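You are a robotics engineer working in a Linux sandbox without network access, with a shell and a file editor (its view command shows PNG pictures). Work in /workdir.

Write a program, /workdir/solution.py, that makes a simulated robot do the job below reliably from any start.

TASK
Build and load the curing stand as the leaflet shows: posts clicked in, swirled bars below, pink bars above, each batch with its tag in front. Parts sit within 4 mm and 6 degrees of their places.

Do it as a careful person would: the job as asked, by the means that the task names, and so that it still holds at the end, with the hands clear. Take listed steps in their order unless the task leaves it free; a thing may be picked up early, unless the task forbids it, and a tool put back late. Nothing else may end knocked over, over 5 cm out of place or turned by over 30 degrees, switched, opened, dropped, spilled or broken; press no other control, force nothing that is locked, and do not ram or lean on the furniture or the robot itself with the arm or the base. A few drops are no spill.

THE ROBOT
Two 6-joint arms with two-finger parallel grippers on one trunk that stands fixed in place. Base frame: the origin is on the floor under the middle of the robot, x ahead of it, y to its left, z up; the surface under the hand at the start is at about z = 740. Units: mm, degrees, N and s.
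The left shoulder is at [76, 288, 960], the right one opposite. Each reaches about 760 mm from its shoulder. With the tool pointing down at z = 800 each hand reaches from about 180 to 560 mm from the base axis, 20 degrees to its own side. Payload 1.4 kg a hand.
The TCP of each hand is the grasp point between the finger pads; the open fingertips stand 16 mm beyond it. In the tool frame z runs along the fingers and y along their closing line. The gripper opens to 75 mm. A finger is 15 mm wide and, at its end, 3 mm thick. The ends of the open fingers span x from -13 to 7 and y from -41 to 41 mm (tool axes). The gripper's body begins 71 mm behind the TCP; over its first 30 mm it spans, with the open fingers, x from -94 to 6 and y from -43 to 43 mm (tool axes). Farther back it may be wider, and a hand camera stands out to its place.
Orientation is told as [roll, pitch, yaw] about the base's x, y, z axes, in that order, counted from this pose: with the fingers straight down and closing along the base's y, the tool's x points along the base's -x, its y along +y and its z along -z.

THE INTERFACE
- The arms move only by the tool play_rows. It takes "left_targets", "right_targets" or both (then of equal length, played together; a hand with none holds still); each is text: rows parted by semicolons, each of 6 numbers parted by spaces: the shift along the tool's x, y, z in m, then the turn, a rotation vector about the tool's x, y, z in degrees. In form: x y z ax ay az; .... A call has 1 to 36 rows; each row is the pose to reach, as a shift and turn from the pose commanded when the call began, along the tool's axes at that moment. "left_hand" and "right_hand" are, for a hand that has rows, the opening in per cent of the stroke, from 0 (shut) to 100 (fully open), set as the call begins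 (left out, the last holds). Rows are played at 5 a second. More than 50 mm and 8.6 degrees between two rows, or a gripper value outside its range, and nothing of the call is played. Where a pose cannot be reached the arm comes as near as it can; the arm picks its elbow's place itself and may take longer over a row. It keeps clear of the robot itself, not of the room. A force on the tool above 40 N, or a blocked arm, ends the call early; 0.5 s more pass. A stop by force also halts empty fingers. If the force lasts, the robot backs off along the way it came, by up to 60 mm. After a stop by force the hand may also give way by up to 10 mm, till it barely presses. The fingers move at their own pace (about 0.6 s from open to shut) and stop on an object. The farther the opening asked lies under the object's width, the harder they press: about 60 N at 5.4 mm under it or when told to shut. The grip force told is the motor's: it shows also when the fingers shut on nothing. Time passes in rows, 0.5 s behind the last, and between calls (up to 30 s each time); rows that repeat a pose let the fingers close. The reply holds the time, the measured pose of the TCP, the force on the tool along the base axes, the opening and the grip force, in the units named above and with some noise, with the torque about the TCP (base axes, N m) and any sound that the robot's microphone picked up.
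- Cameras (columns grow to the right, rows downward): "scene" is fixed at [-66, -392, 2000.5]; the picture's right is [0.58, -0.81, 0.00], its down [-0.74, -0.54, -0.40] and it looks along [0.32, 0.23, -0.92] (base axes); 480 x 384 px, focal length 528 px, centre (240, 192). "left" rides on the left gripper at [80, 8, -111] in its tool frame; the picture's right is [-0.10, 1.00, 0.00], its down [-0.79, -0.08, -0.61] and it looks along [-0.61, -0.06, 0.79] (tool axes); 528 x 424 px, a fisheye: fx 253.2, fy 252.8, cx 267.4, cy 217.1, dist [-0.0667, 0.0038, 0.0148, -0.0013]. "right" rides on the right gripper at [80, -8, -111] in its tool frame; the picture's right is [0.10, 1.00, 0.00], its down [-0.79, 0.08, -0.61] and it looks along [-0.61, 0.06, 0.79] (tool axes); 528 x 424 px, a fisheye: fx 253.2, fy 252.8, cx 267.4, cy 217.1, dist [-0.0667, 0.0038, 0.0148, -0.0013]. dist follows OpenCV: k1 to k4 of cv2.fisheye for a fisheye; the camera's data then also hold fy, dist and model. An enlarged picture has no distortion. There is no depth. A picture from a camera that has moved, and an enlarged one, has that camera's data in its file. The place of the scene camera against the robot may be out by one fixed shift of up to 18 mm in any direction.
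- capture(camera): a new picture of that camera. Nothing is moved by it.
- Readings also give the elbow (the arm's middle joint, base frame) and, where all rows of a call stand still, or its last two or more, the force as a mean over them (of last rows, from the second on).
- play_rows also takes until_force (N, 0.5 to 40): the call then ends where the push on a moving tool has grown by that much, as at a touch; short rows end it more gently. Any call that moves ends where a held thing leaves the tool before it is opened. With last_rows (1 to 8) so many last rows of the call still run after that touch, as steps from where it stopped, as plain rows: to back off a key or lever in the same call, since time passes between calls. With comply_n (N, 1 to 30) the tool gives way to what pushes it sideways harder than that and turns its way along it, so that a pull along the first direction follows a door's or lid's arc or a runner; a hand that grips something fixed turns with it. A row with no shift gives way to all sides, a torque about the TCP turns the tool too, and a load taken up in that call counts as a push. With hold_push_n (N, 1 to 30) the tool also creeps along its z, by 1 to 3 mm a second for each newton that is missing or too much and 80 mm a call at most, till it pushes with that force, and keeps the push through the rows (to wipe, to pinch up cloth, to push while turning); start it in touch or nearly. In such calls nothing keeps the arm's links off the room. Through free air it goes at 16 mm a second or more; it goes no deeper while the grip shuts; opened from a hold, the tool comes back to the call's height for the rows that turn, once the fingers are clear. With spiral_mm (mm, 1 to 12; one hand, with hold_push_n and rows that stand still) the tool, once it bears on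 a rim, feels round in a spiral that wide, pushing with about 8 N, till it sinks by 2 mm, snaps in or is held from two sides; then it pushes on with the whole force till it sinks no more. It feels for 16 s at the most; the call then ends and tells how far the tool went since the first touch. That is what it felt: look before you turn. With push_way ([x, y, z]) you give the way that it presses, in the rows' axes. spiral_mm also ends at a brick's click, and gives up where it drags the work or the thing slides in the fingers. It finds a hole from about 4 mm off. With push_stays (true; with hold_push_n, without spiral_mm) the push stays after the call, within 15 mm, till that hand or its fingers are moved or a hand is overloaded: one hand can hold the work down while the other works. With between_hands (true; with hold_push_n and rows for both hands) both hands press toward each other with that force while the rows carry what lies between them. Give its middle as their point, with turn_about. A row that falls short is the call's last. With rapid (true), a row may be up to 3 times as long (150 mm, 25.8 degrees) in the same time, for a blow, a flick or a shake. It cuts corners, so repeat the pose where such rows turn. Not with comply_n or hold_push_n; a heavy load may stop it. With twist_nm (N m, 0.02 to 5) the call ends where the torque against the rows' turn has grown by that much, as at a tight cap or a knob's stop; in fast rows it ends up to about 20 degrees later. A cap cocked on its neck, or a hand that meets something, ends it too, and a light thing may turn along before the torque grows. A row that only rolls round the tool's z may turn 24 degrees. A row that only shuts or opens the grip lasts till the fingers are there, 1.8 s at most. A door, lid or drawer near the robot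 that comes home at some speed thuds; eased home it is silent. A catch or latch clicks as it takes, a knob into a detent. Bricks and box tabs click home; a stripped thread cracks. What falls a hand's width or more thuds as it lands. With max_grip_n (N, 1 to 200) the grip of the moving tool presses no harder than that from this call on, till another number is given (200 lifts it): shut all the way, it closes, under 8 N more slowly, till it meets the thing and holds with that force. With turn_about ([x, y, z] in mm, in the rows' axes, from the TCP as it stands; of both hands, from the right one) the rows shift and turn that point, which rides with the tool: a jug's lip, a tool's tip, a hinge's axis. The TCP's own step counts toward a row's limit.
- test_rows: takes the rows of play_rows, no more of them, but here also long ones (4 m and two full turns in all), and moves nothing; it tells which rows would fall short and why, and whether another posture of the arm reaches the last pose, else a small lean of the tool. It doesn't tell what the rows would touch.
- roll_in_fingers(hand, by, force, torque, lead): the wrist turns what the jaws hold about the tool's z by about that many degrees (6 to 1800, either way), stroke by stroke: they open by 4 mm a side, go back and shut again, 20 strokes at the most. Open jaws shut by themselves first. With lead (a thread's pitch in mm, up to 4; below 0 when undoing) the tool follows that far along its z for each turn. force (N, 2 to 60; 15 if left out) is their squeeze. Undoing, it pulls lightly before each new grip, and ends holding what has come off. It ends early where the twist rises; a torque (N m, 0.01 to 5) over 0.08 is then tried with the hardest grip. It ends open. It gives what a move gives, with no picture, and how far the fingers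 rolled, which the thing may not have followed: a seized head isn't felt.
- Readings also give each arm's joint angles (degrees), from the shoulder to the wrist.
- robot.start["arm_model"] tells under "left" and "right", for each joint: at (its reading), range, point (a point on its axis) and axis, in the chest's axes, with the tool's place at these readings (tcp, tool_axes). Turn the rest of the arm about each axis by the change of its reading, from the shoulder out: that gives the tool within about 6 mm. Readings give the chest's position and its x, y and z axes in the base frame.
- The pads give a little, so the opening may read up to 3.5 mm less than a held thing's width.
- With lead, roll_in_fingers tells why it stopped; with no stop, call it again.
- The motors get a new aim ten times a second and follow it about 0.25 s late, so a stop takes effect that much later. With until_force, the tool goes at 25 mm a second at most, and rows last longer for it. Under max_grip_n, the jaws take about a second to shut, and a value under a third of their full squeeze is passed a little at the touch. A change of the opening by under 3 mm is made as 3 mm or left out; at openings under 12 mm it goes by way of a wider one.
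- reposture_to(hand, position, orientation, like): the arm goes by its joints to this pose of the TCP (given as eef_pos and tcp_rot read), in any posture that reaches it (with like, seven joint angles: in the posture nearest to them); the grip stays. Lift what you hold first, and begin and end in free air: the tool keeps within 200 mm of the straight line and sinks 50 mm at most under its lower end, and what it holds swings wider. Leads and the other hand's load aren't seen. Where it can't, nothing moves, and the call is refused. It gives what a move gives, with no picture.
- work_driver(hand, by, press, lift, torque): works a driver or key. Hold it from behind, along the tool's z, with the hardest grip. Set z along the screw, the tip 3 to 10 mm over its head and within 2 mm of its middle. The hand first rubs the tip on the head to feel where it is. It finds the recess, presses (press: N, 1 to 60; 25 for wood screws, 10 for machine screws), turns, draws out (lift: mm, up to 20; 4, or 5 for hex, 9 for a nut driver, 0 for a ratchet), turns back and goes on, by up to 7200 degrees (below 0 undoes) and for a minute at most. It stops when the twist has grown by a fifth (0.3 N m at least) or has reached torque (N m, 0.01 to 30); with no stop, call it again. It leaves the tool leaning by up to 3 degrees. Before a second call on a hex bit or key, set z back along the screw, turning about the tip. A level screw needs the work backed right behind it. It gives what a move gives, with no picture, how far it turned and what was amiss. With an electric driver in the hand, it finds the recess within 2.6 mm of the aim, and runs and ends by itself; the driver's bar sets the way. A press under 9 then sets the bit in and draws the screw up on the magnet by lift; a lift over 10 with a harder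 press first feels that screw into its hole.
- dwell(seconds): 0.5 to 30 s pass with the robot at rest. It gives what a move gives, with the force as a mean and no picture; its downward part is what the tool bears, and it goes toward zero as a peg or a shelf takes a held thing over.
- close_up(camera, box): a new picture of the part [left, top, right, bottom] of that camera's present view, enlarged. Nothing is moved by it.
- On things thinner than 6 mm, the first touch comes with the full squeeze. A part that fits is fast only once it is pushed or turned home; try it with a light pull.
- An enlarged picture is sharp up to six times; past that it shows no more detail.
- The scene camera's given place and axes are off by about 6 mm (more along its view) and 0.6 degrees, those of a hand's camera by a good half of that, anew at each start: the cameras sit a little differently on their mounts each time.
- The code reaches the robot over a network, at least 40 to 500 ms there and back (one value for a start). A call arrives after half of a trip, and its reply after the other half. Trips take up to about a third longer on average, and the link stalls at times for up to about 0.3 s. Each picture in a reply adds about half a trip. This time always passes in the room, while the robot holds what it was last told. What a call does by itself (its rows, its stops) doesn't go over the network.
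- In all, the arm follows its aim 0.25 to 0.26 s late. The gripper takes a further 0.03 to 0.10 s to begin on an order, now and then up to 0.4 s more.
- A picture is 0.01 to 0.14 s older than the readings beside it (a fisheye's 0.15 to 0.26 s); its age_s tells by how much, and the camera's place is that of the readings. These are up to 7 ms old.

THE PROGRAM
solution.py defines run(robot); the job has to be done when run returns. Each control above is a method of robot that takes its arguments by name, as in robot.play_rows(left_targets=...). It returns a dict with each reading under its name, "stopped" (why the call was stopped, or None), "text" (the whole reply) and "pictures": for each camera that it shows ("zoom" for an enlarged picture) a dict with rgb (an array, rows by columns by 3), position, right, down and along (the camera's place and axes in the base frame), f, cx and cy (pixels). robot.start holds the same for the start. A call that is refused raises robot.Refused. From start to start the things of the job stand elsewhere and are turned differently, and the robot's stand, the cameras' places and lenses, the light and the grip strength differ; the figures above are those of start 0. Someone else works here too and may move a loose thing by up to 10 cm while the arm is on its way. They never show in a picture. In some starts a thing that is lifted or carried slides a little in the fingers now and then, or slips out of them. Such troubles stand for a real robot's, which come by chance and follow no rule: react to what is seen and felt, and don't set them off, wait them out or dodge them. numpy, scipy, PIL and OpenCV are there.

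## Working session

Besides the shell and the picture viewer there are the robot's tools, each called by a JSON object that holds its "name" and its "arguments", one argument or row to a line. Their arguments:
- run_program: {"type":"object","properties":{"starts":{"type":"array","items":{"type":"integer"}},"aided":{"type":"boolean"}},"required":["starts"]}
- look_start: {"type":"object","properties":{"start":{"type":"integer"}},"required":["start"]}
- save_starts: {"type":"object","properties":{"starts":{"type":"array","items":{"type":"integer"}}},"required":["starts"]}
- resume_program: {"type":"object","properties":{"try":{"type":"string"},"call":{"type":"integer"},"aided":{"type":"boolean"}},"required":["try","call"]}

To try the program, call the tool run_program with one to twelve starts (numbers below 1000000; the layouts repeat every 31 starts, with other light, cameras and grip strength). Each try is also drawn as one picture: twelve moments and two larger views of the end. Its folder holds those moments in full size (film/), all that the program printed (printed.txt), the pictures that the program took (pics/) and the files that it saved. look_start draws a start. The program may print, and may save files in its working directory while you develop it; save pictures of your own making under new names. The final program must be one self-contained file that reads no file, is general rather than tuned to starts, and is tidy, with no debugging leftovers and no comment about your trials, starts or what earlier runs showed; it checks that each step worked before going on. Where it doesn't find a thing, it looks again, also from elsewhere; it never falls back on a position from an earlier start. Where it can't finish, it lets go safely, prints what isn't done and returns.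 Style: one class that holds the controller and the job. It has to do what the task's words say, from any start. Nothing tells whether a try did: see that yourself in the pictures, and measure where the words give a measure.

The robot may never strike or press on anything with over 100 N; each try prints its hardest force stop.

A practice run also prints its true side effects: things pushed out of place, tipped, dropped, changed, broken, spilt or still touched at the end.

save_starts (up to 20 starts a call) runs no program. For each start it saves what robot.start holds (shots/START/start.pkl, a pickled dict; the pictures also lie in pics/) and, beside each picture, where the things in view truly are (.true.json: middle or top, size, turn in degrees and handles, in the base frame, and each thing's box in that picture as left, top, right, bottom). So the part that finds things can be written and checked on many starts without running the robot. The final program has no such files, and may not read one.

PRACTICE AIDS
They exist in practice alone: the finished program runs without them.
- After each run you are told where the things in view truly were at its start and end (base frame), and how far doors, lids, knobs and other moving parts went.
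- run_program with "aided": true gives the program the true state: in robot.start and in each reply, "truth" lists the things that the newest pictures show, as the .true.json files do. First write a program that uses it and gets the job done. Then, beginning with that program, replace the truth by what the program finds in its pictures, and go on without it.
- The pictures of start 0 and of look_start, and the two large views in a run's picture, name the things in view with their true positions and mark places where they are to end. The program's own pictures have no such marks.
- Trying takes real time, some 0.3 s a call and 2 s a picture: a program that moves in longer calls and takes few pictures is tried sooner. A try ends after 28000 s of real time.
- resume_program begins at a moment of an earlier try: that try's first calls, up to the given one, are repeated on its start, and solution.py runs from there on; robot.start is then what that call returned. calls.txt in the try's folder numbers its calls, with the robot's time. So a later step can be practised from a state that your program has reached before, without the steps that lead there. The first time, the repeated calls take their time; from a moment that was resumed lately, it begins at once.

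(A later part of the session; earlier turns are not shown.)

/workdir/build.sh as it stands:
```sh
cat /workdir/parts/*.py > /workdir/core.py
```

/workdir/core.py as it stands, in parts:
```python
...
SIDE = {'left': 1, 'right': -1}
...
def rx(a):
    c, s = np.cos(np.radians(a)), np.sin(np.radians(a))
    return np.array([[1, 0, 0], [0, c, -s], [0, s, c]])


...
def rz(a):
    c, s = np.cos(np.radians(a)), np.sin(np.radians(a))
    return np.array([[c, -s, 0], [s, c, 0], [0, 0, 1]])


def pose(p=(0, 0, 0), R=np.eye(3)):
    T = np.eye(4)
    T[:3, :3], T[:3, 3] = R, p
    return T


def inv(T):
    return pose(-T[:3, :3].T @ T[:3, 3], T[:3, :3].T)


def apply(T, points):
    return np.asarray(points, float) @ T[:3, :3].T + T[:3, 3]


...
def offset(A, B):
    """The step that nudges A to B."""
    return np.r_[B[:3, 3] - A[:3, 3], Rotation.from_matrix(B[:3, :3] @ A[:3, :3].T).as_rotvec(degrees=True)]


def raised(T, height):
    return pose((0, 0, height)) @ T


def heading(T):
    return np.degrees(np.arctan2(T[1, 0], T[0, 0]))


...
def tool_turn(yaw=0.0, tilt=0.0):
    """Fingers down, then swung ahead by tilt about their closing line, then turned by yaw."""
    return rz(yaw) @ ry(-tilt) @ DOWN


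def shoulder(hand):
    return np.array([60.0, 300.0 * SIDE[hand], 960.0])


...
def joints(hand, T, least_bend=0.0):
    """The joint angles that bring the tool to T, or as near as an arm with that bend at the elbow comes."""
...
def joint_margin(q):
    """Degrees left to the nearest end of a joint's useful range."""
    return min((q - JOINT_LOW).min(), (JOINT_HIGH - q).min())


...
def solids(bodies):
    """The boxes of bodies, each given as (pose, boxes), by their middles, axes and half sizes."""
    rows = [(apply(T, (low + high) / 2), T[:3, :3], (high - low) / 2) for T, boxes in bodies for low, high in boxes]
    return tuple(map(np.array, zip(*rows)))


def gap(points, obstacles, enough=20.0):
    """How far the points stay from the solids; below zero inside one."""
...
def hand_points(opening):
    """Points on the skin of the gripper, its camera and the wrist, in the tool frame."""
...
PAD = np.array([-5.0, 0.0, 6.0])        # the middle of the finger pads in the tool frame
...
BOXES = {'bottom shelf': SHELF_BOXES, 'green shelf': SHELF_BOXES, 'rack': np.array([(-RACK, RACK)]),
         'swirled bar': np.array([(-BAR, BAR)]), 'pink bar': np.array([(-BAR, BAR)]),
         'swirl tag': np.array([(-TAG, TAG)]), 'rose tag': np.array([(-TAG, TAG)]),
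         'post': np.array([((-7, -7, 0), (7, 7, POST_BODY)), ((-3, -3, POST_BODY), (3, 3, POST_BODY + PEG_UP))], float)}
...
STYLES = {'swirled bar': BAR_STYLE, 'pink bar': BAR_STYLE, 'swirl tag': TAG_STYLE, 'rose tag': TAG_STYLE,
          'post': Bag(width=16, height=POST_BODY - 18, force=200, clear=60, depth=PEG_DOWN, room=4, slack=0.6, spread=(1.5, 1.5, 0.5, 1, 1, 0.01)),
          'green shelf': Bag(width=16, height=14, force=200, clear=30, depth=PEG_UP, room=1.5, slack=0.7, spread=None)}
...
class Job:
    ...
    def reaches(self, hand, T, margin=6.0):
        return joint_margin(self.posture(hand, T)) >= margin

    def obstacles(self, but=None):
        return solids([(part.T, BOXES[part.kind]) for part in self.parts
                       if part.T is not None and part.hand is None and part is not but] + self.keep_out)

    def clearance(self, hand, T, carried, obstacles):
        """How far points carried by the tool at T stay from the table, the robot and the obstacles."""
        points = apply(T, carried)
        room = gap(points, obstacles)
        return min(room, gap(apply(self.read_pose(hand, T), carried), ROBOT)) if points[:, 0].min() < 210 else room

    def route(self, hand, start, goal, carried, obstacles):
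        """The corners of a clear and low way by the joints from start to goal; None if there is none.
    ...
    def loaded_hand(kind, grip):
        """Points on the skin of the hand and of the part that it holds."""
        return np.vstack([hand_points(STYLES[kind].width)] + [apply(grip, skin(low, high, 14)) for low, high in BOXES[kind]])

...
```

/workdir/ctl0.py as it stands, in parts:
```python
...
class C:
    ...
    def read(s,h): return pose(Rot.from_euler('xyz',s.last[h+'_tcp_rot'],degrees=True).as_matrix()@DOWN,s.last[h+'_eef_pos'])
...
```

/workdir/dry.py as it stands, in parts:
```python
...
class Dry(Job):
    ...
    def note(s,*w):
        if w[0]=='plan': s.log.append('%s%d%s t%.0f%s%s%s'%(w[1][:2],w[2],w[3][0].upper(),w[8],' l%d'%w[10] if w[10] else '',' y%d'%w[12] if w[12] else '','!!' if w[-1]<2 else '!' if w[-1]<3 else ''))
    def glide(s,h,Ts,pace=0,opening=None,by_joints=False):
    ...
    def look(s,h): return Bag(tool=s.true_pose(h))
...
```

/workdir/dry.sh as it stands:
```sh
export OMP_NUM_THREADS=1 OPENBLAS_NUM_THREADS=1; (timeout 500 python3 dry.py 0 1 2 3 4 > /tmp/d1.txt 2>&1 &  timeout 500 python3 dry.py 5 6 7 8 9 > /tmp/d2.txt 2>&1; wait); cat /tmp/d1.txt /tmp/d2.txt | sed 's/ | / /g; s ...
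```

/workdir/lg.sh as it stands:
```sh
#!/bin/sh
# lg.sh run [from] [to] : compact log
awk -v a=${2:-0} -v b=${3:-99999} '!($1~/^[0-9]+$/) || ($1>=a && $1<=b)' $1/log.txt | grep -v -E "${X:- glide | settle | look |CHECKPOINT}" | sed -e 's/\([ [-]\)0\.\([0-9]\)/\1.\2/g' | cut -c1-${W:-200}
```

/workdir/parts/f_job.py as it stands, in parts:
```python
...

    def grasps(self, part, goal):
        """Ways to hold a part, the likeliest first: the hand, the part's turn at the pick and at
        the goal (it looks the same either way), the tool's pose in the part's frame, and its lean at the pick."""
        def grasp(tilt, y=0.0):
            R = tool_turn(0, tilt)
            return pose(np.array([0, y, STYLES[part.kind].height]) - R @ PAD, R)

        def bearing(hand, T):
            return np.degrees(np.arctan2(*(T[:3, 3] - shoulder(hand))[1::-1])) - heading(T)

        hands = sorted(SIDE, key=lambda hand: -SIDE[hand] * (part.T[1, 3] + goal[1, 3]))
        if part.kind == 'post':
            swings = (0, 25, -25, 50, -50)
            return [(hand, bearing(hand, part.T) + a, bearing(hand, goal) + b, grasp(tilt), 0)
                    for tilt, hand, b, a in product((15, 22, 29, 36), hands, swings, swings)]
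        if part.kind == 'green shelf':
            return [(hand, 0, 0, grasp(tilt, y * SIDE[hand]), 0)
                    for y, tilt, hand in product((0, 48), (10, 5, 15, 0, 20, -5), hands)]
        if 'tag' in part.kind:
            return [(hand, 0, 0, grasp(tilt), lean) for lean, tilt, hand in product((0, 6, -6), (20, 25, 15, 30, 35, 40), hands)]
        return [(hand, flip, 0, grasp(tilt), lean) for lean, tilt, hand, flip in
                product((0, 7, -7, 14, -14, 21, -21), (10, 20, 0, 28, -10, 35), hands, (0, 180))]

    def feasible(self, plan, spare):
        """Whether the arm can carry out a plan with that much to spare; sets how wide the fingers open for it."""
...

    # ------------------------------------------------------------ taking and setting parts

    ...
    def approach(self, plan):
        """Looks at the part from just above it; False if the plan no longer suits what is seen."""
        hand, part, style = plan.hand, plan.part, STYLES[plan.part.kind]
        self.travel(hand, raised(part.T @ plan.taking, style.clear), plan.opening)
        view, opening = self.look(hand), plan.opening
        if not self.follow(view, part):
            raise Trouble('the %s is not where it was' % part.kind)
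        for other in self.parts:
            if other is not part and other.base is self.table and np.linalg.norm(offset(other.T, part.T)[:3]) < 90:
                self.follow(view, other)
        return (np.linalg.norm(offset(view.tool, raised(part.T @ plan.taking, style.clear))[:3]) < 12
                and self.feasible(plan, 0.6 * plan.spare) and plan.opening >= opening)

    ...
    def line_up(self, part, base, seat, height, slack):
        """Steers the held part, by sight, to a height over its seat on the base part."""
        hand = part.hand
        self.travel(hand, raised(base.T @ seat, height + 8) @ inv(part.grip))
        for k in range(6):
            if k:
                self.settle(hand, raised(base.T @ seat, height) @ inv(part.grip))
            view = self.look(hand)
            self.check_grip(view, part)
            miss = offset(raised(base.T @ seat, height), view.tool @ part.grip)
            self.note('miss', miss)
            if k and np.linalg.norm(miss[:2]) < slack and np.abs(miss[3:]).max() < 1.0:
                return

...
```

```bash
cd /workdir && python3 - <<'E'
p='/workdir/parts/f_job.py'; s=open(p).read()
a=s.index("    def grasps("); b=s.index("    # ------------------------------------------------------------ taking and setting parts")
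s=s[:a]+'''    def grasps(self, part, goal, awkward):
        """Ways to hold a part, the likeliest first; awkward ones are off its middle or by the fingertips.

        Each gives the hand, the part's turn at the pick and at the goal (it looks the same either way),
        the tool's pose in the part's frame, and how far the tool leans sideways at the pick."""
        def grasp(tilt, shift=(0, 0, 0)):
            R = tool_turn(0, tilt)
            return pose(np.array([0, 0, STYLES[part.kind].height]) + shift - R @ PAD, R)

        def bearing(hand, T):
            return np.degrees(np.arctan2(*(T[:3, 3] - shoulder(hand))[1::-1])) - heading(T)

        hands = sorted(SIDE, key=lambda hand: -SIDE[hand] * (part.T[1, 3] + goal[1, 3]))
        if part.kind == 'post':
            swings = (0, 25, -25, 50, -50)
            return [(hand, bearing(hand, part.T) + a, bearing(hand, goal) + b, grasp(tilt), 0)
                    for tilt, hand, b, a in product((43, 50) if awkward else (15, 22, 29, 36), hands, swings, swings)]
        if part.kind == 'green shelf':
            return [(hand, 0, 0, grasp(tilt, (0, 48 * awkward * SIDE[hand], 0)), 0)
                    for tilt, hand in product((10, 5, 15, 0, 20, -5), hands)]
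        if 'tag' in part.kind:
            return [(hand, 0, 0, grasp(tilt), lean) for lean, tilt, hand in
                    product((3, -3, 9, -9) if awkward else (0, 6, -6), (20, 25, 15, 30, 35, 40), hands)]
        shifts = ((0, 0, 9), (-20, 0, 9), (20, 0, 9)) if awkward else ((0, 0, 0),)
        return [(hand, flip, 0, grasp(tilt, shift), lean) for shift, lean, tilt, hand, flip in
                product(shifts, (0, 7, -7, 14, -14, 21, -21), (10, 20, 0, 28, -10, 35), hands, (0, 180))]

    def suits(self, plan, spare):
        """Whether the arm reaches both ends of a plan, and the fingers fit there, with that much to spare."""
        hand, style = plan.hand, STYLES[plan.part.kind]
        pick, place = plan.part.T @ plan.taking, plan.base.T @ plan.seat @ plan.grasp
        if not all(self.reaches(hand, tool, margin + spare) for tool, margin in (
                (pick, 2), (place, 4), (raised(pick, style.clear), -1), (raised(place, style.depth + 15), 1))):
            return False
        itself, points = solids([(plan.part.T, BOXES[plan.part.kind])]), hand_points(plan.opening)
        return (all(gap(apply(raised(pick, z), points), itself) >= min(2.2 + spare / 3, style.room) for z in (0, 10, 20))
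                and all(self.clearance(hand, raised(T, z), hand_points(opening), plan.others) >= min(spare, style.room)
                        for T, opening in ((pick, plan.opening), (place, style.width + 8)) for z in (0, 15, 30)))

    def plan(self, parts, base, seat):
        """A way to bring one of the parts to a seat on the base, with room to spare if there is any; else None."""
        for (spare, awkward), part in product(((5, False), (2.5, False), (4, True), (2, True), (0.5, False), (0.5, True)), parts):
            style, others = STYLES[part.kind], self.obstacles(part)
            for hand, turn, end_turn, grasp, lean in self.grasps(part, base.T @ seat, awkward):
                pad = apply(grasp, PAD)
                plan = Bag(hand=hand, part=part, base=base, seat=seat @ pose(R=rz(end_turn)), turn=pose(R=rz(turn)), grasp=grasp,
                           taking=pose(R=rz(turn)) @ pose(pad, rx(lean)) @ pose(-pad) @ grasp, spare=spare, others=others)
                ends = part.T @ plan.taking, base.T @ plan.seat @ grasp
                if any(joint_margin(joints(hand, T)) < -12 for T in ends):
                    continue
                for plan.opening in style.width + np.array([16, 13, 10, 8, 20]):
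                    if self.suits(plan, spare):
                        if self.route(hand, *(raised(T, style.depth + 10) for T in ends), self.loaded_hand(part.kind, inv(grasp)), others):
                            self.note('plan', part.kind, part.number, hand, 'turn', turn, end_turn, 'tilt', np.degrees(np.arcsin(grasp[0, 2])), 'lean', lean, 'at', pad, 'open', plan.opening, 'spare', spare)
                            return plan
                        break
        return None

'''+s[b:]
s=s.replace("view, opening = self.look(hand), plan.opening","view = self.look(hand)")
s=s.replace('''        return (np.linalg.norm(offset(view.tool, raised(part.T @ plan.taking, style.clear))[:3]) < 12
                and self.feasible(plan, 0.6 * plan.spare) and plan.opening >= opening)''','''        plan.others = self.obstacles(part)
        return np.linalg.norm(offset(view.tool, raised(part.T @ plan.taking, style.clear))[:3]) < 12 and self.suits(plan, 0.6 * plan.spare)''')
open(p,'w').write(s)
p='/workdir/dry.py'; s=open(p).read()
s=s.replace("' y%d'%w[12] if w[12] else ''","'@%d,%d,%d'%tuple(np.round(w[12])) if abs(w[12][:2]).max()>1 or w[1].endswith('bar') and w[12][2]>14 else ''")
open(p,'w').write(s)
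E
sh dry.sh; sh build.sh
```

```text
0 OK 6s sw13Rt0l7 sw14Rt10 sw15Rt20 sw16Lt20 sw17Lt10 sw18Lt10 sw19Lt20l-6 ro20Rt20l6 po6Rt22 po3Rt15 po5Rt15 po4Rt15 gr1Rt0 pi7Rt28l-7 pi8Rt10 pi9Rt10 pi10Rt10 pi11Rt10 pi12Rt10 ro20Rt20
1 OK 6s sw13Lt28 sw14Lt20 sw15Lt10 sw16Lt10 sw17Lt10 sw18Lt10 sw19Lt20l-6 ro20Rt20l6 po6Lt29 po3Rt29 po5Lt29 po4Rt36 gr1Lt10 pi7Lt20 pi8Lt35l7 pi9Rt28 pi10Rt20 pi11Rt20 pi12Rt28 ro20Rt20
2 OK 7s sw13Rt28l14 sw14Lt20 sw15Lt10 sw16Lt10 sw17Lt10 sw18Lt10 sw19Lt20l-6 ro20Rt20l6 po6Lt22 po3Rt15 po5Rt22 po4Rt22 gr1Rt0@0,-48,14 pi7Lt35l-14! pi8Rt20 pi9Rt10 pi10Rt10 pi11Rt10 pi12Rt10 ro20Rt20
3 OK 6s sw13Rt28 sw14Lt35 sw15Lt20 sw16Lt10 sw17Lt10 sw18Lt20 sw19Lt25l-6 ro20Rt20l6! po6Lt36 po3Rt29 po4Rt36 po5Rt36! gr1Rt15 pi7Lt35l14 pi8Rt28 pi9Rt20 pi10Rt20 pi11Rt10 pi12Rt10 ro20Rt20
4 OK 7s sw13Lt10l14@0,0,22 sw14Lt10 sw15Lt10 sw16Lt10 sw17Lt10 sw18Lt10 sw19Lt20l-6 ro20Rt20l6 po6Lt15 po3Rt29 po5Lt15 po4Lt22 gr1Lt0 pi7Lt10l-7 pi8Lt28 pi9Lt20 pi10Rt20 pi11Rt10 pi12Rt10 ro20Rt20
5 OK 8s sw13Rt20l21! sw14Rt20 sw15Lt20 sw16Lt10 sw17Lt10 sw18Lt10 sw19Lt20l-6 ro20Rt20l6 po6Lt29 po3Rt15 po5Rt22 po4Rt15 gr1Rt0 pi7Rt28l-7! pi8Rt10 pi9Rt10 pi10Rt10 pi11Rt10 pi12Rt10l7 ro20Rt20
6 OK 24s sw13Lt35 sw14Lt10 sw15Lt10 sw16Lt10 sw17Lt10 sw18Lt10 sw19Lt20l-6 ro20Rt20l6 po6Lt22 po3Rt29 po5Lt22 po4Lt29 gr1Lt0! pi7Rt35l14@-20,0,22! pi7Lt10 pi8Lt10 pi9Lt20 pi10Rt28 pi11Rt20 pi12Rt10 ro20Rt20
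7 OK 6s sw13Rt28l7 sw14Rt10 sw15Lt20 sw16Lt10 sw17Lt10 sw18Lt10 sw19Lt40 ro20Rt20l6 po6Lt29 po3Rt15 po5Lt29 po4Rt22 gr1Rt0 pi7Rt28l-7 pi8Rt10 pi9Rt10 pi10Rt10 pi11Rt10 pi12Rt10 ro20Rt20
8 OK 6s sw13Lt20l-14 sw14Lt10 sw15Lt10 sw16Lt10 sw17Lt10 sw18Lt10 sw19Lt20l-6 ro20Rt20l6 po6Lt15 po3Rt29 po5Lt22 po4Lt22 gr1Lt0 pi7Lt28l-7 pi8Lt20 pi9Lt20l14 pi10Rt20 pi11Rt10 pi12Rt10 ro20Rt20
9 OK 5s sw13Rt10 sw14Rt10 sw15Rt20 sw16Lt35 sw17Lt20 sw18Lt20l7 sw19Lt40 ro20Rt20l6 po6Rt36 po3Rt22 po5Rt29 po4Rt29 gr1Rt10 pi7Rt20 pi8Rt20 pi9Rt10 pi10Rt10 pi11Rt10 pi12Rt10l14 ro20Rt20
```

{"name": "run_program", "arguments": {
  "starts": [0]
}}

```text
start 0: the program ran to its end; ended at 439 s after 158 calls; force stops 0; side effects: cr swirl5 is still touched; picture: runs/022_start0/film.png
truly, at the start (base frame, mm): bottom slatted shelf middle [408.0, -118.0, 748.0], turned -92.0 degrees; green-ended shelf middle [243.0, -127.0, 748.0], turned -93.0 degrees; swirled soap bar middle [209.0, 144.0, 770.0], turned -111.0 degrees; swirled soap bar middle [273.0, 133.0, 770.0], turned -90.0 degrees; swirled soap bar middle [337.0, 144.0, 770.0], turned -81.0 degrees; swirled soap bar middle [403.0, 133.0, 770.0], turned -92.0 degrees; swirled soap bar middle [458.0, 150.0, 770.0], turned -94.0 degrees; swirled soap bar middle [528.0, 144.0, 770.0], turned -86.0 degrees; batch tag middle [538.0, 32.0, 764.0], turned -94.0 degrees; rose clay soap bar middle [210.0, -376.0, 770.0], turned -106.0 degrees; rose clay soap bar middle [267.0, -377.0, 770.0], turned -90.0 degrees; rose clay soap bar middle [330.0, -396.0, 770.0], turned -94.0 degrees; rose clay soap bar middle [389.0, -393.0, 770.0], turned -95.0 degrees; rose clay soap bar middle [450.0, -371.0, 770.0], turned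 -70.0 degrees; rose clay soap bar middle [523.0, -404.0, 770.0], turned -102.0 degrees; batch tag middle [520.0, -238.0, 764.0], turned -94.0 degrees
truly, at the end (base frame, mm): bottom slatted shelf middle [407.0, -118.0, 748.0], turned -92.0 degrees; green-ended shelf middle [243.0, -127.0, 748.0], turned -93.0 degrees; swirled soap bar middle [414.0, -238.0, 778.0], turned 178.0 degrees; swirled soap bar middle [415.0, -189.0, 778.0], turned 178.0 degrees; swirled soap bar middle [413.0, -143.0, 778.0], turned 178.0 degrees; swirled soap bar middle [414.0, -93.0, 778.0], turned -2.0 degrees; swirled soap bar middle [415.0, -45.0, 778.0], turned -2.0 degrees; swirled soap bar middle [418.0, 2.0, 792.0], turned -2.0 degrees; batch tag middle [538.0, 32.0, 764.0], turned -94.0 degrees; rose clay soap bar middle [210.0, -376.0, 770.0], turned -106.0 degrees; rose clay soap bar middle [267.0, -377.0, 770.0], turned -90.0 degrees; rose clay soap bar middle [330.0, -396.0, 770.0], turned -94.0 degrees; rose clay soap bar middle [389.0, -393.0, 770.0], turned -95.0 degrees; rose clay soap bar middle [450.0, -371.0, 770.0], turned -70.0 degrees; rose clay soap bar middle [523.0, -404.0, 770.0], turned -102.0 degrees; batch tag middle [520.0, -238.0, 764.0], turned -94.0 degrees
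  File "/workdir/core.py", line 1231, in build
    self.fill('swirled bar', bottom, lambda: self.next_bar(bottom, 'swirled bar'))
    ~~~~~~~~~^^^^^^^^^^^^^^^^^^^^^^^^^^^^^^^^^^^^^^^^^^^^^^^^^^^^^^^^^^^^^^^^^^^^^
  File "/workdir/core.py", line 1223, in fill
    self.transfer(planner)
    ~~~~~~~~~~~~~^^^^^^^^^
  File "/workdir/core.py", line 1186, in transfer
    self.put(plan.part, plan.base, plan.seat)
    ~~~~~~~~^^^^^^^^^^^^^^^^^^^^^^^^^^^^^^^^^
  File "/workdir/core.py", line 1147, in put
    raise Trouble('the %s does not go in' % part.kind)
core.Trouble: the swirled bar does not go in
```

```bash
cd /workdir; ./lg.sh runs/022_start0 24 | head -120
```

```text
26 73 follow swirled bar 7 [.18 1.55 .02 .22 .03 .03] .94
26 73 follow swirled bar 8 [.79 1.26 .11 .17 .06 -.04] .94
26 73 plan swirled bar 7 right turn 0 0 tilt .00 lean 14 at [.00 .00 13.0] open 44 spare 2.50
28 76 follow swirled bar 7 [.44 .10 .11 .22 .20 -.25] .86
28 76 follow swirled bar 8 [.32 .05 -.07 .16 .06 .10] .92
30 83 at grasp [.44 1.66 3.5 .13 -.16 .02]
31 86 closed 27.80 29.60
34 96 grip swirled bar [-1.65 .05 -4.5 .37 -.59 -.02] .97
34 96 miss [1.95 2.19 12.7 -.15 -.66 -.12]
36 101 grip swirled bar [.08 -.06 -1.05 .10 -.46 -.07] .93
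36 101 miss [-3.7 -.51 -4.3 -.36 .37 .10]
38 106 grip swirled bar [.25 -.05 .08 .10 .33 -.03] .94
38 106 miss [2.33 -.46 -.60 -.16 -.12 .18]
40 111 grip swirled bar [.38 -.06 -1.64 .01 -.40 -.05] .93
40 111 miss [-1.19 -.37 .56 -.10 -.27 -.14]
42 116 grip swirled bar [-.14 -.01 .77 .06 .21 .00] .94
42 116 miss [.37 -.61 .94 -.01 .07 -.03]
43 122 down [3.2 .77 3.4 .17 -.92 .07] [.40 .00 1.30] 0
46 125 result swirled bar [2.79 -.04 -1.13 -.33 -.38 -.19] .98
46 125 plan swirled bar 8 right turn 180 0 tilt 10.00 lean 0 at [.00 .00 13.0] open 44 spare 5
48 132 follow swirled bar 8 [-.63 .35 -.33 .25 -.00 .01] .97
48 132 follow swirled bar 9 [.37 2.03 -.75 .19 -.05 .09] .95
50 139 at grasp [1.47 3.4 5.9 .60 -.37 -.05]
51 142 closed 27.70 30.10
55 153 grip swirled bar [-.43 .03 -.77 -.14 -.59 .11] .93
55 153 miss [-2.43 5.2 8.8 .65 -.49 .15]
57 158 grip swirled bar [.99 -.04 -1.16 -.04 .49 .08] .97
57 158 miss [-2.72 2.14 -1.82 .22 .92 .06]
59 163 grip swirled bar [-.79 .00 .87 -.04 -.41 .04] .97
59 163 miss [-.36 .80 -1.71 .09 -.13 .09]
60 169 down [2.66 .48 3.7 .28 -.83 -.18] [-.30 .10 1.10] 0
63 172 result swirled bar [2.45 .93 -.57 -.05 -.28 -.10] .95
63 172 plan swirled bar 9 right turn 180 0 tilt 20.00 lean 0 at [.00 .00 13.0] open 44 spare 5
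65 180 follow swirled bar 9 [-1.18 1.09 -.96 -.18 .10 -.39] .97
65 180 follow swirled bar 11 [.06 1.85 -1.53 -.19 .10 -.61] .92
67 187 at grasp [1.26 2.70 5.7 .41 -.31 -.13]
68 190 closed 27.70 29.30
72 201 grip swirled bar [-.83 -.03 -2.26 -.04 -2.88 .02] .92
72 201 miss [-4.7 5.1 9.4 .09 -2.39 .44]
74 206 grip swirled bar [-.18 -.02 .25 -.10 -.09 .04] .91
74 206 miss [-2.38 .00 -3.2 .13 .50 -.01]
76 211 grip swirled bar [.15 -.00 -.22 -.01 .08 -.01] .92
76 211 miss [-.04 .23 .29 .08 .12 .07]
77 217 down [-.71 -1.13 -.58 -.03 .12 -.25] [-.20 .00 -.40] 0
80 220 result swirled bar [-1.61 -.65 -1.55 .25 -1.71 .11] .92
80 220 plan swirled bar 11 left turn 0 0 tilt 20.00 lean 0 at [.00 .00 13.0] open 44 spare 5
84 235 follow swirled bar 11 [-.06 -3.9 -.33 -.04 .02 .45] .86
84 235 follow swirled bar 12 [.04 -1.07 -1.70 .02 -.01 .47] .90
86 242 at grasp [-1.00 -.64 .85 .11 .20 -.14]
87 245 closed 27.70 28.70
90 254 grip swirled bar [.85 -.24 -1.28 -.00 -.66 -.17] .95
90 254 miss [-6.5 2.18 4.8 .17 .11 -.10]
92 260 grip swirled bar [-.59 -.04 -.33 .08 1.60 .13] .92
92 260 miss [-4.2 .41 -4.4 .54 2.18 -.20]
94 265 grip swirled bar [.08 -.03 -.14 .12 .19 -.03] .90
94 265 miss [-2.61 .85 -4.0 .09 1.34 -.11]
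96 270 grip swirled bar [.83 -.04 .17 -.05 -1.37 .07] .93
96 270 miss [.55 1.66 -3.1 .20 -1.52 .15]
98 275 grip swirled bar [.18 .02 -.24 -.09 .04 .14] .90
98 275 miss [-.51 -1.74 7.9 -.22 -.79 -.23]
100 280 grip swirled bar [-.16 -.02 .30 .00 .04 .10] .87
100 280 miss [2.06 -2.50 2.25 -.49 -.45 -.18]
101 286 down [-1.58 1.62 .08 .27 .29 -.16] [-1.20 .80 .40] 0
104 289 result swirled bar [-.50 1.56 1.45 -.70 -3.7 .37] .88
104 289 plan swirled bar 12 left turn 0 0 tilt 10.00 lean 0 at [.00 .00 13.0] open 44 spare 5
106 297 follow swirled bar 12 [.16 .12 .14 .03 -.04 -.45] .98
106 297 follow swirled bar 10 [.11 -.68 -1.26 .06 -.08 -.59] .90
108 304 at grasp [.21 -.91 1.83 -.09 -.07 .07]
109 307 closed 27.70 29.30
112 316 grip swirled bar [-.94 -.23 -.85 .01 -.41 -.12] .89
112 316 miss [-1.36 4.1 6.8 .23 -.45 .05]
114 322 grip swirled bar [-.04 .09 -1.65 .18 -.97 -.13] .85
114 322 miss [-2.00 3.2 -1.67 .18 -.78 .14]
116 327 grip swirled bar [.09 -.04 1.31 -.18 .75 .19] .89
116 327 miss [1.34 -2.94 .78 -.07 .30 -.14]
118 332 grip swirled bar [-.50 -.15 .24 -.05 -.37 -.02] .88
118 332 miss [-.28 .60 -7.1 .47 .12 -.21]
119 337 down [-1.47 1.57 2.04 .36 .13 -.19] [-2.10 1.60 -.80] 0
122 341 result swirled bar [-1.21 1.51 -1.25 .20 -.46 .30] .92
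122 341 plan swirled bar 10 left turn 0 0 tilt 10.00 lean 0 at [.00 .00 13.0] open 44 spare 5
124 349 follow swirled bar 10 [1.11 -.34 .18 .05 -.07 -.48] .97
126 357 at grasp [-1.09 .11 2.71 -.07 .05 .02]
127 359 closed 27.70 29.60
130 368 grip swirled bar [-.14 -.14 -2.03 .01 -.46 -.13] .92
130 368 miss [-3.3 3.6 8.0 .38 .26 -.10]
132 374 grip swirled bar [-.12 .06 -1.77 .15 -1.37 -.13] .92
132 374 miss [-2.67 2.75 -1.65 .26 -.80 -.05]
134 379 grip swirled bar [.28 .14 -.97 -.08 -.20 -.01] .92
134 379 miss [-1.82 -.60 -1.17 .21 -.31 -.08]
136 384 grip swirled bar [.28 .03 .83 -.11 .61 -.06] .94
136 384 miss [-.57 -.72 .35 .07 .53 .10]
138 389 grip swirled bar [-.74 -.16 1.84 .03 .28 -.05] .95
138 389 miss [-1.72 1.19 -4.9 .27 1.01 .07]
140 394 grip swirled bar [.56 .10 -1.25 -.00 -.10 -.00] .96
140 394 miss [-.41 .50 -1.16 -.09 .16 -.00]
141 400 down [1.37 -1.32 6.6 -.38 -.60 -.12] [.00 .30 -.40] 0
144 403 grip swirled bar [-.29 -.10 1.36 -.01 .43 .07] .96
144 403 miss [.66 .66 4.2 .25 .39 -.07]
146 408 grip swirled bar [.08 -.01 -.29 .03 -.01 .04] .96
146 408 miss [-.15 1.40 -1.42 .36 .00 -.11]
148 414 grip swirled bar [-.01 -.05 .09 .00 -.05 .06] .98
148 414 miss [.22 .23 .48 .01 -.15 -.19]
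149 419 down [2.07 -2.18 7.8 -.44 -.48 -.03] [-.80 .50 .10] 0
152 422 grip swirled bar [-.04 -.01 .05 .04 .02 -.02] .96
152 422 miss [-.66 -.07 6.9 -.00 .11 .03]
154 427 grip swirled bar [.07 .00 -.26 -.06 -.08 .09] .96
154 427 miss [.89 -1.63 5.4 -.34 -.42 -.05]
156 432 grip swirled bar [.01 -.00 .18 -.07 .12 .04] .99
156 432 miss [.30 -.60 .31 .08 .09 -.00]
157 438 down [-2.71 .66 7.1 .04 .49 -.12] [5.0 -4.1 2.90] 0
Traceback (most recent call last):
  File "/workdir/dev.py", line 58, in guarded
    try: f()
         ~^^
  File "/workdir/core.py", line 1244, in work
    self.build()
    ~~~~~~~~~~^^
  File "/workdir/core.py", line 1231, in build
    self.fill('swirled bar', bottom, lambda: self.next_bar(bottom, 'swirled bar'))
    ~~~~~~~~~^^^^^^^^^^^^^^^^^^^^^^^^^^^^^^^^^^^^^^^^^^^^^^^^^^^^^^^^^^^^^^^^^^^^^
```

```bash
cd /workdir && wc -l parts/*.py dev.py && cat lg.sh build.sh solution.py dev.py
```

```text
  118 parts/a_geometry.py
  319 parts/b_models.py
  332 parts/c_seeing.py
  155 parts/d_moving.py
   81 parts/e_job.py
  243 parts/f_job.py
   60 dev.py
 1308 total
#!/bin/sh
# lg.sh run [from] [to] : compact log
awk -v a=${2:-0} -v b=${3:-99999} '!($1~/^[0-9]+$/) || ($1>=a && $1<=b)' $1/log.txt | grep -v -E "${X:- glide | settle | look |CHECKPOINT}" | sed -e 's/\([ [-]\)0\.\([0-9]\)/\1.\2/g' | cut -c1-${W:-200}
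cat /workdir/parts/*.py > /workdir/core.py
import sys
sys.path.insert(0,'/workdir')
from dev import *
def run(robot):
    j=Dev(robot); guarded(j,j.work)
"""development wrapper: logs, overlays, checkpoints"""
import pickle,glob,time,os,traceback
import numpy as np
np.set_printoptions(precision=2,suppress=True,linewidth=220)
import core
from core import *
LOG=open('log.txt','w')
class Proxy:
    def __init__(s,r): s._r=r; s.n=0; s.start=r.start; s.Refused=r.Refused; s.truth=None
    def __getattr__(s,k):
        f=getattr(s._r,k)
        def g(**kw):
            s.n+=1; r=f(**kw)
            if 'truth' in r: s.truth=r['truth']
            return r
        return g
def fmt(x):
    if isinstance(x,dict): return ' '.join(f'{k[0]}{fmt(v)}' for k,v in x.items())
    if isinstance(x,(float,np.floating)): return '%.2f'%x
    if isinstance(x,(np.ndarray,list,tuple)):
        try: return '['+' '.join('%.1f'%v if abs(v)>=3 else '%.2f'%v for v in np.ravel(x))+']'
        except Exception: return str(x)
    return str(x)
def draw(j,v,sc=2,extra=()):
    im=np.clip(v.image[:,:,::-1],0,255).astype(np.uint8); im=cv2.resize(im,None,fx=sc,fy=sc,interpolation=cv2.INTER_CUBIC)
    for p,T in [(p,j.pose_in(v,p)) for p in j.parts if p.T is not None]+list(extra):
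        rows=j.showing(v,p,T)
        if not len(rows): continue
        w=borne_out(j.scan(v,rows,T,2)[0])
        for u,ww in zip(pixels_of(v,apply(T,rows[:,:3])),w):
            x,y=((u+.5)*sc).astype(int); im[max(y-1,0):y+1,max(x-1,0):x+1]=(255,0,0) if ww>.4 else (0,0,255)
    return im
class Dev(Job):
    def __init__(s,robot):
        s.pend=None; s.rec=[]
        super().__init__(Proxy(robot))
    def note(s,*w): print(s.robot.n,'%.0f'%s.reply['t'],*[fmt(x) for x in w],file=LOG,flush=True)
    def flush(s):
        if s.pend is not None:
            v,n=s.pend; s.pend=None
            cv2.imwrite('o%04d.jpg'%n,draw(s,v))
            rec=dict(vars(v)); rec['image']=np.clip(v.image,0,255).astype(np.uint8)
            pickle.dump((rec,s.snapshot()),open('v%04d.pkl'%n,'wb'))
    def view_from(s,h,pic):
        s.flush(); v=super().view_from(h,pic); s.pend=(v,s.robot.n); return v
    def play(s,*a,**k):
        s.flush(); return super().play(*a,**k)
    def register(s,v,g=None):
        pre=s.true_pose(v.hand,v.read); super().register(v,g); s.note('look',v.hand,v.tool[:3,3],'jump',offset(pre,v.tool),v.support)
    def snapshot(s):
        d={k:v for k,v in vars(s).items() if k not in('robot','pend','rec')}; d['reply']={k:v for k,v in s.reply.items() if k!='pictures'}; return d
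    def checkpoint(s,name):
        s.flush(); pickle.dump(s.snapshot(),open('ck%04d_%s.pkl'%(s.robot.n,name),'wb')); s.note('CHECKPOINT',name)
    @classmethod
    def restore(cls,robot,path):
        s=cls.__new__(cls); vars(s).update(pickle.load(open(path,'rb'))); s.pend=None; s.robot=Proxy(robot); s.robot.n=int(os.path.basename(path)[2:6]); return s
def guarded(j,f):
    try: f()
    except Exception: traceback.print_exc(file=LOG); LOG.flush(); print(traceback.format_exc()[-600:])
    j.flush(); j.checkpoint('end')
```

```bash
cd /workdir && cat parts/d_moving.py
```

```text
    # ------------------------------------------------------------ moving

    def note(self, *words):
        pass

    def play(self, hand, aims, opening=None, **options):
        """Commands the tool through the poses, one to a row; False where the robot stopped on the way."""
        skin_points = hand_points(round(max(self.opening(hand), opening or 0)))
        if opening is not None:
            options[hand + '_hand'] = float(np.clip(opening / 0.75, 0, 100))
        aims = list(aims)
        for _ in range(len(aims) // 12 + 6):
            path = [self.aim[hand]]
            while aims and len(path) <= 36:
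                step = offset(path[-1], aims[0])
                share = 1 / (int(max(np.linalg.norm(step[:3]) / 44, np.linalg.norm(step[3:]) / 8.3)) + 1)
                aim = aims.pop(0) if share == 1 else nudged(path[-1], share * step)
                intrusion = np.clip(1 - gap(apply(aim, skin_points), ROBOT), 0, 5)
                path.append(pose((intrusion, 0, 0)) @ aim)
            rows = [offset(np.eye(4), inv(path[0]) @ aim) * [1e-3, 1e-3, 1e-3, 1, 1, 1] for aim in path[1:]]
            options[hand + '_targets'] = ';'.join(' '.join('%.5f' % v for v in row) for row in rows)
            self.reply = self.robot.play_rows(**options)
            short = re.search(r'out of reach.*?row (\d+)', self.reply['text'])
            self.aim[hand] = self.reading(hand) if short or self.reply['stopped'] else path[-1]
            if self.reply['stopped']:
                self.note('STOP', self.reply['stopped'])
                return False
            if short:
                self.note('SHORT', len(path) - 1, [l[55:] for l in self.reply['text'].split('\n') if 'out of reach' in l])
                aims = path[int(short[1]) + 2:] + aims
            if not aims:
                break
        return True

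    def posture(self, hand, T, least_bend=0.0):
        return joints(hand, self.read_pose(hand, T), least_bend)

    def glide(self, hand, targets, pace=35.0, opening=None, by_joints=False):
        """Moves the tool through true poses, on straight lines or by its joints, leading each by its friction."""
        corners = [self.reading(hand)] + [self.read_pose(hand, T) for T in targets]
        mark = joints(hand, corners[0])
        lead = np.clip((joints(hand, self.aim[hand]) - mark - SAG) / FRICTION_BAND, -0.6, 0.6)
        aims = []
        for A, B in zip(corners, corners[1:]):
            step, a, b = offset(A, B), joints(hand, A), joints(hand, B)
            n = int(1.5 * max(np.linalg.norm(step[:3]) / pace, np.linalg.norm(step[3:]) / 6, np.abs(b - a).max() / 7)) + 2
            for u in np.minimum(np.arange(1, n + 2) / n, 1):
                u = u * u * (3 - 2 * u)
                q = a + u * (b - a) if by_joints else joints(hand, nudged(A, step * u))
                moved = np.abs(q - mark) > 0.04
                lead, mark = np.where(moved, np.sign(q - mark), lead), np.where(moved, q, mark)
                aims.append(chain(hand, q + SAG + 0.9 * lead * FRICTION_BAND)[0])
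        arrived = self.play(hand, aims, opening)
        self.note('glide', hand, offset(corners[-1], self.reading(hand)))
        return arrived

    def settle(self, hand, T, sink=0.0):
        """Shakes the joints out of their friction about a true pose, with a shake that dies away.

        With sink the tool goes down by that much as it shakes, to work a part into its seat."""
        top, low = self.posture(hand, T) + SAG, self.posture(hand, raised(T, -sink)) + SAG
        swing = FRICTION_BAND * [1, 1, -1, -1, 1, 1]
        sizes = np.linspace(1.2, 1.0, 20) if sink else np.linspace(1.35, 0.6, 18)
        aims = [chain(hand, top + (low - top) * (k / 19) ** 2 + swing * size * (-1) ** (k // 2))[0] for k, size in enumerate(sizes)]
        done = self.play(hand, aims + [chain(hand, low)[0]] * 2)
        if done and not sink:
            hanging = chain(hand, joints(hand, self.reading(hand)) + SAG)[0]
            self.note('settle', hand, offset(self.aim[hand], hanging))
            self.aim[hand] = nudged(self.aim[hand], 0.8 * offset(self.aim[hand], hanging))
        return done

    def press(self, hand, q, forces):
        """Pushes straight down from the posture q: each joint is commanded beyond it by what its spring must bear."""
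        give = np.degrees(np.degrees(chain(hand, q)[1][2]) / 1000 / STIFFNESS)
        return self.play(hand, [chain(hand, q + SAG - give * force)[0] for force in forces])

    def set_fingers(self, hand, opening, force=None):
        options = {} if force is None else {'max_grip_n': force}
        self.play(hand, [self.aim[hand]] * (2 if opening else 6), opening, **options)

    # ------------------------------------------------------------ finding a way

    def reaches(self, hand, T, margin=6.0):
        return joint_margin(self.posture(hand, T)) >= margin

    def obstacles(self, but=None):
        return solids([(part.T, BOXES[part.kind]) for part in self.parts
                       if part.T is not None and part.hand is None and part is not but] + self.keep_out)

    def clearance(self, hand, T, carried, obstacles):
        """How far points carried by the tool at T stay from the table, the robot and the obstacles."""
        points = apply(T, carried)
        room = gap(points, obstacles)
        return min(room, gap(apply(self.read_pose(hand, T), carried), ROBOT)) if points[:, 0].min() < 210 else room

    def route(self, hand, start, goal, carried, obstacles):
        """The corners of a clear and low way by the joints from start to goal; None if there is none.

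        The way keeps 14 mm from everything, except near its ends, which may be closer."""
        ends = [(T[:3, 3], min(self.clearance(hand, T, carried, obstacles) - 2.5, 1.5)) for T in (start, goal)]

        def tool_at(q):
            return self.true_pose(hand, chain(hand, q)[0])

        def passable(a, b):
            step = offset(tool_at(a), tool_at(b))
            n = int(max(np.linalg.norm(step[:3]) / 10, np.linalg.norm(step[3:]) / 4)) + 1
            for k in sorted(range(1, n + 1), key=lambda k: k % 4):
                T = tool_at(a + (b - a) * k / n)
                needed = min(14, *(least + 0.2 * np.linalg.norm(T[:2, 3] - p[:2]) for p, least in ends))
                if self.clearance(hand, T, carried, obstacles) < needed:
                    return False
            return True

        def lifts(T, height):
            """Postures over T at a height: straight up, or leaning or drawn aside, as far as the arm reaches."""
            outward = unit((T[:3, 3] - shoulder(hand)) * [1, 1, 0])
            ahead, lean = np.eye(6)[0], np.r_[0, 0, 0, np.cross(outward, [0, 0, 1])]
            for step in (0 * lean, 15 * lean, 30 * ahead, -30 * ahead, 30 * lean, 15 * lean - 40 * ahead, 70 * ahead):
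                q = self.posture(hand, nudged(raised(T, max(height - T[2, 3], 0)), step), 18).clip(JOINT_LOW, JOINT_HIGH)
                if passable(self.posture(hand, T), q):
                    yield q

        for height in np.arange(min(max(start[2, 3], goal[2, 3]), 1000), 1030, 20):
            ups = list(islice(lifts(start, height), 3))
            for down in islice(lifts(goal, height), 3 if ups else 0):
                for up in ups:
                    if passable(up, down):
                        corners = [start, tool_at(up), tool_at(down), goal]
                        return [B for A, B in zip(corners, corners[1:]) if np.abs(offset(A, B)).max() > 1] or [goal]
        return None

    def held(self, hand):
        return next((part for part in self.parts if part.hand == hand), None)

    @staticmethod
    def loaded_hand(kind, grip):
        """Points on the skin of the hand and of the part that it holds."""
        return np.vstack([hand_points(STYLES[kind].width)] + [apply(grip, skin(low, high, 14)) for low, high in BOXES[kind]])

    def travel(self, hand, goal, opening=None):
        """Takes the tool, with what it holds, round everything to a true pose."""
        other = 'left' if hand == 'right' else 'right'
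        if np.linalg.norm(self.true_pose(other)[:3, 3] - REST[other][:3, 3]) > 40 and goal is not REST[hand]:
            self.travel(other, REST[other])
        if opening and opening < self.opening(hand) - 3:
            self.set_fingers(hand, opening)
        part = self.held(hand)
        carried = self.loaded_hand(part.kind, part.grip) if part else hand_points(opening or round(self.opening(hand)))
        corners = self.route(hand, self.true_pose(hand), goal, carried, self.obstacles())
        if corners is None:
            raise Trouble('the %s hand finds no clear way' % hand)
        if not self.glide(hand, corners, 30 if part else 40, opening, by_joints=True):
            raise Trouble('the %s hand was stopped: %s' % (hand, self.reply['stopped']))
```

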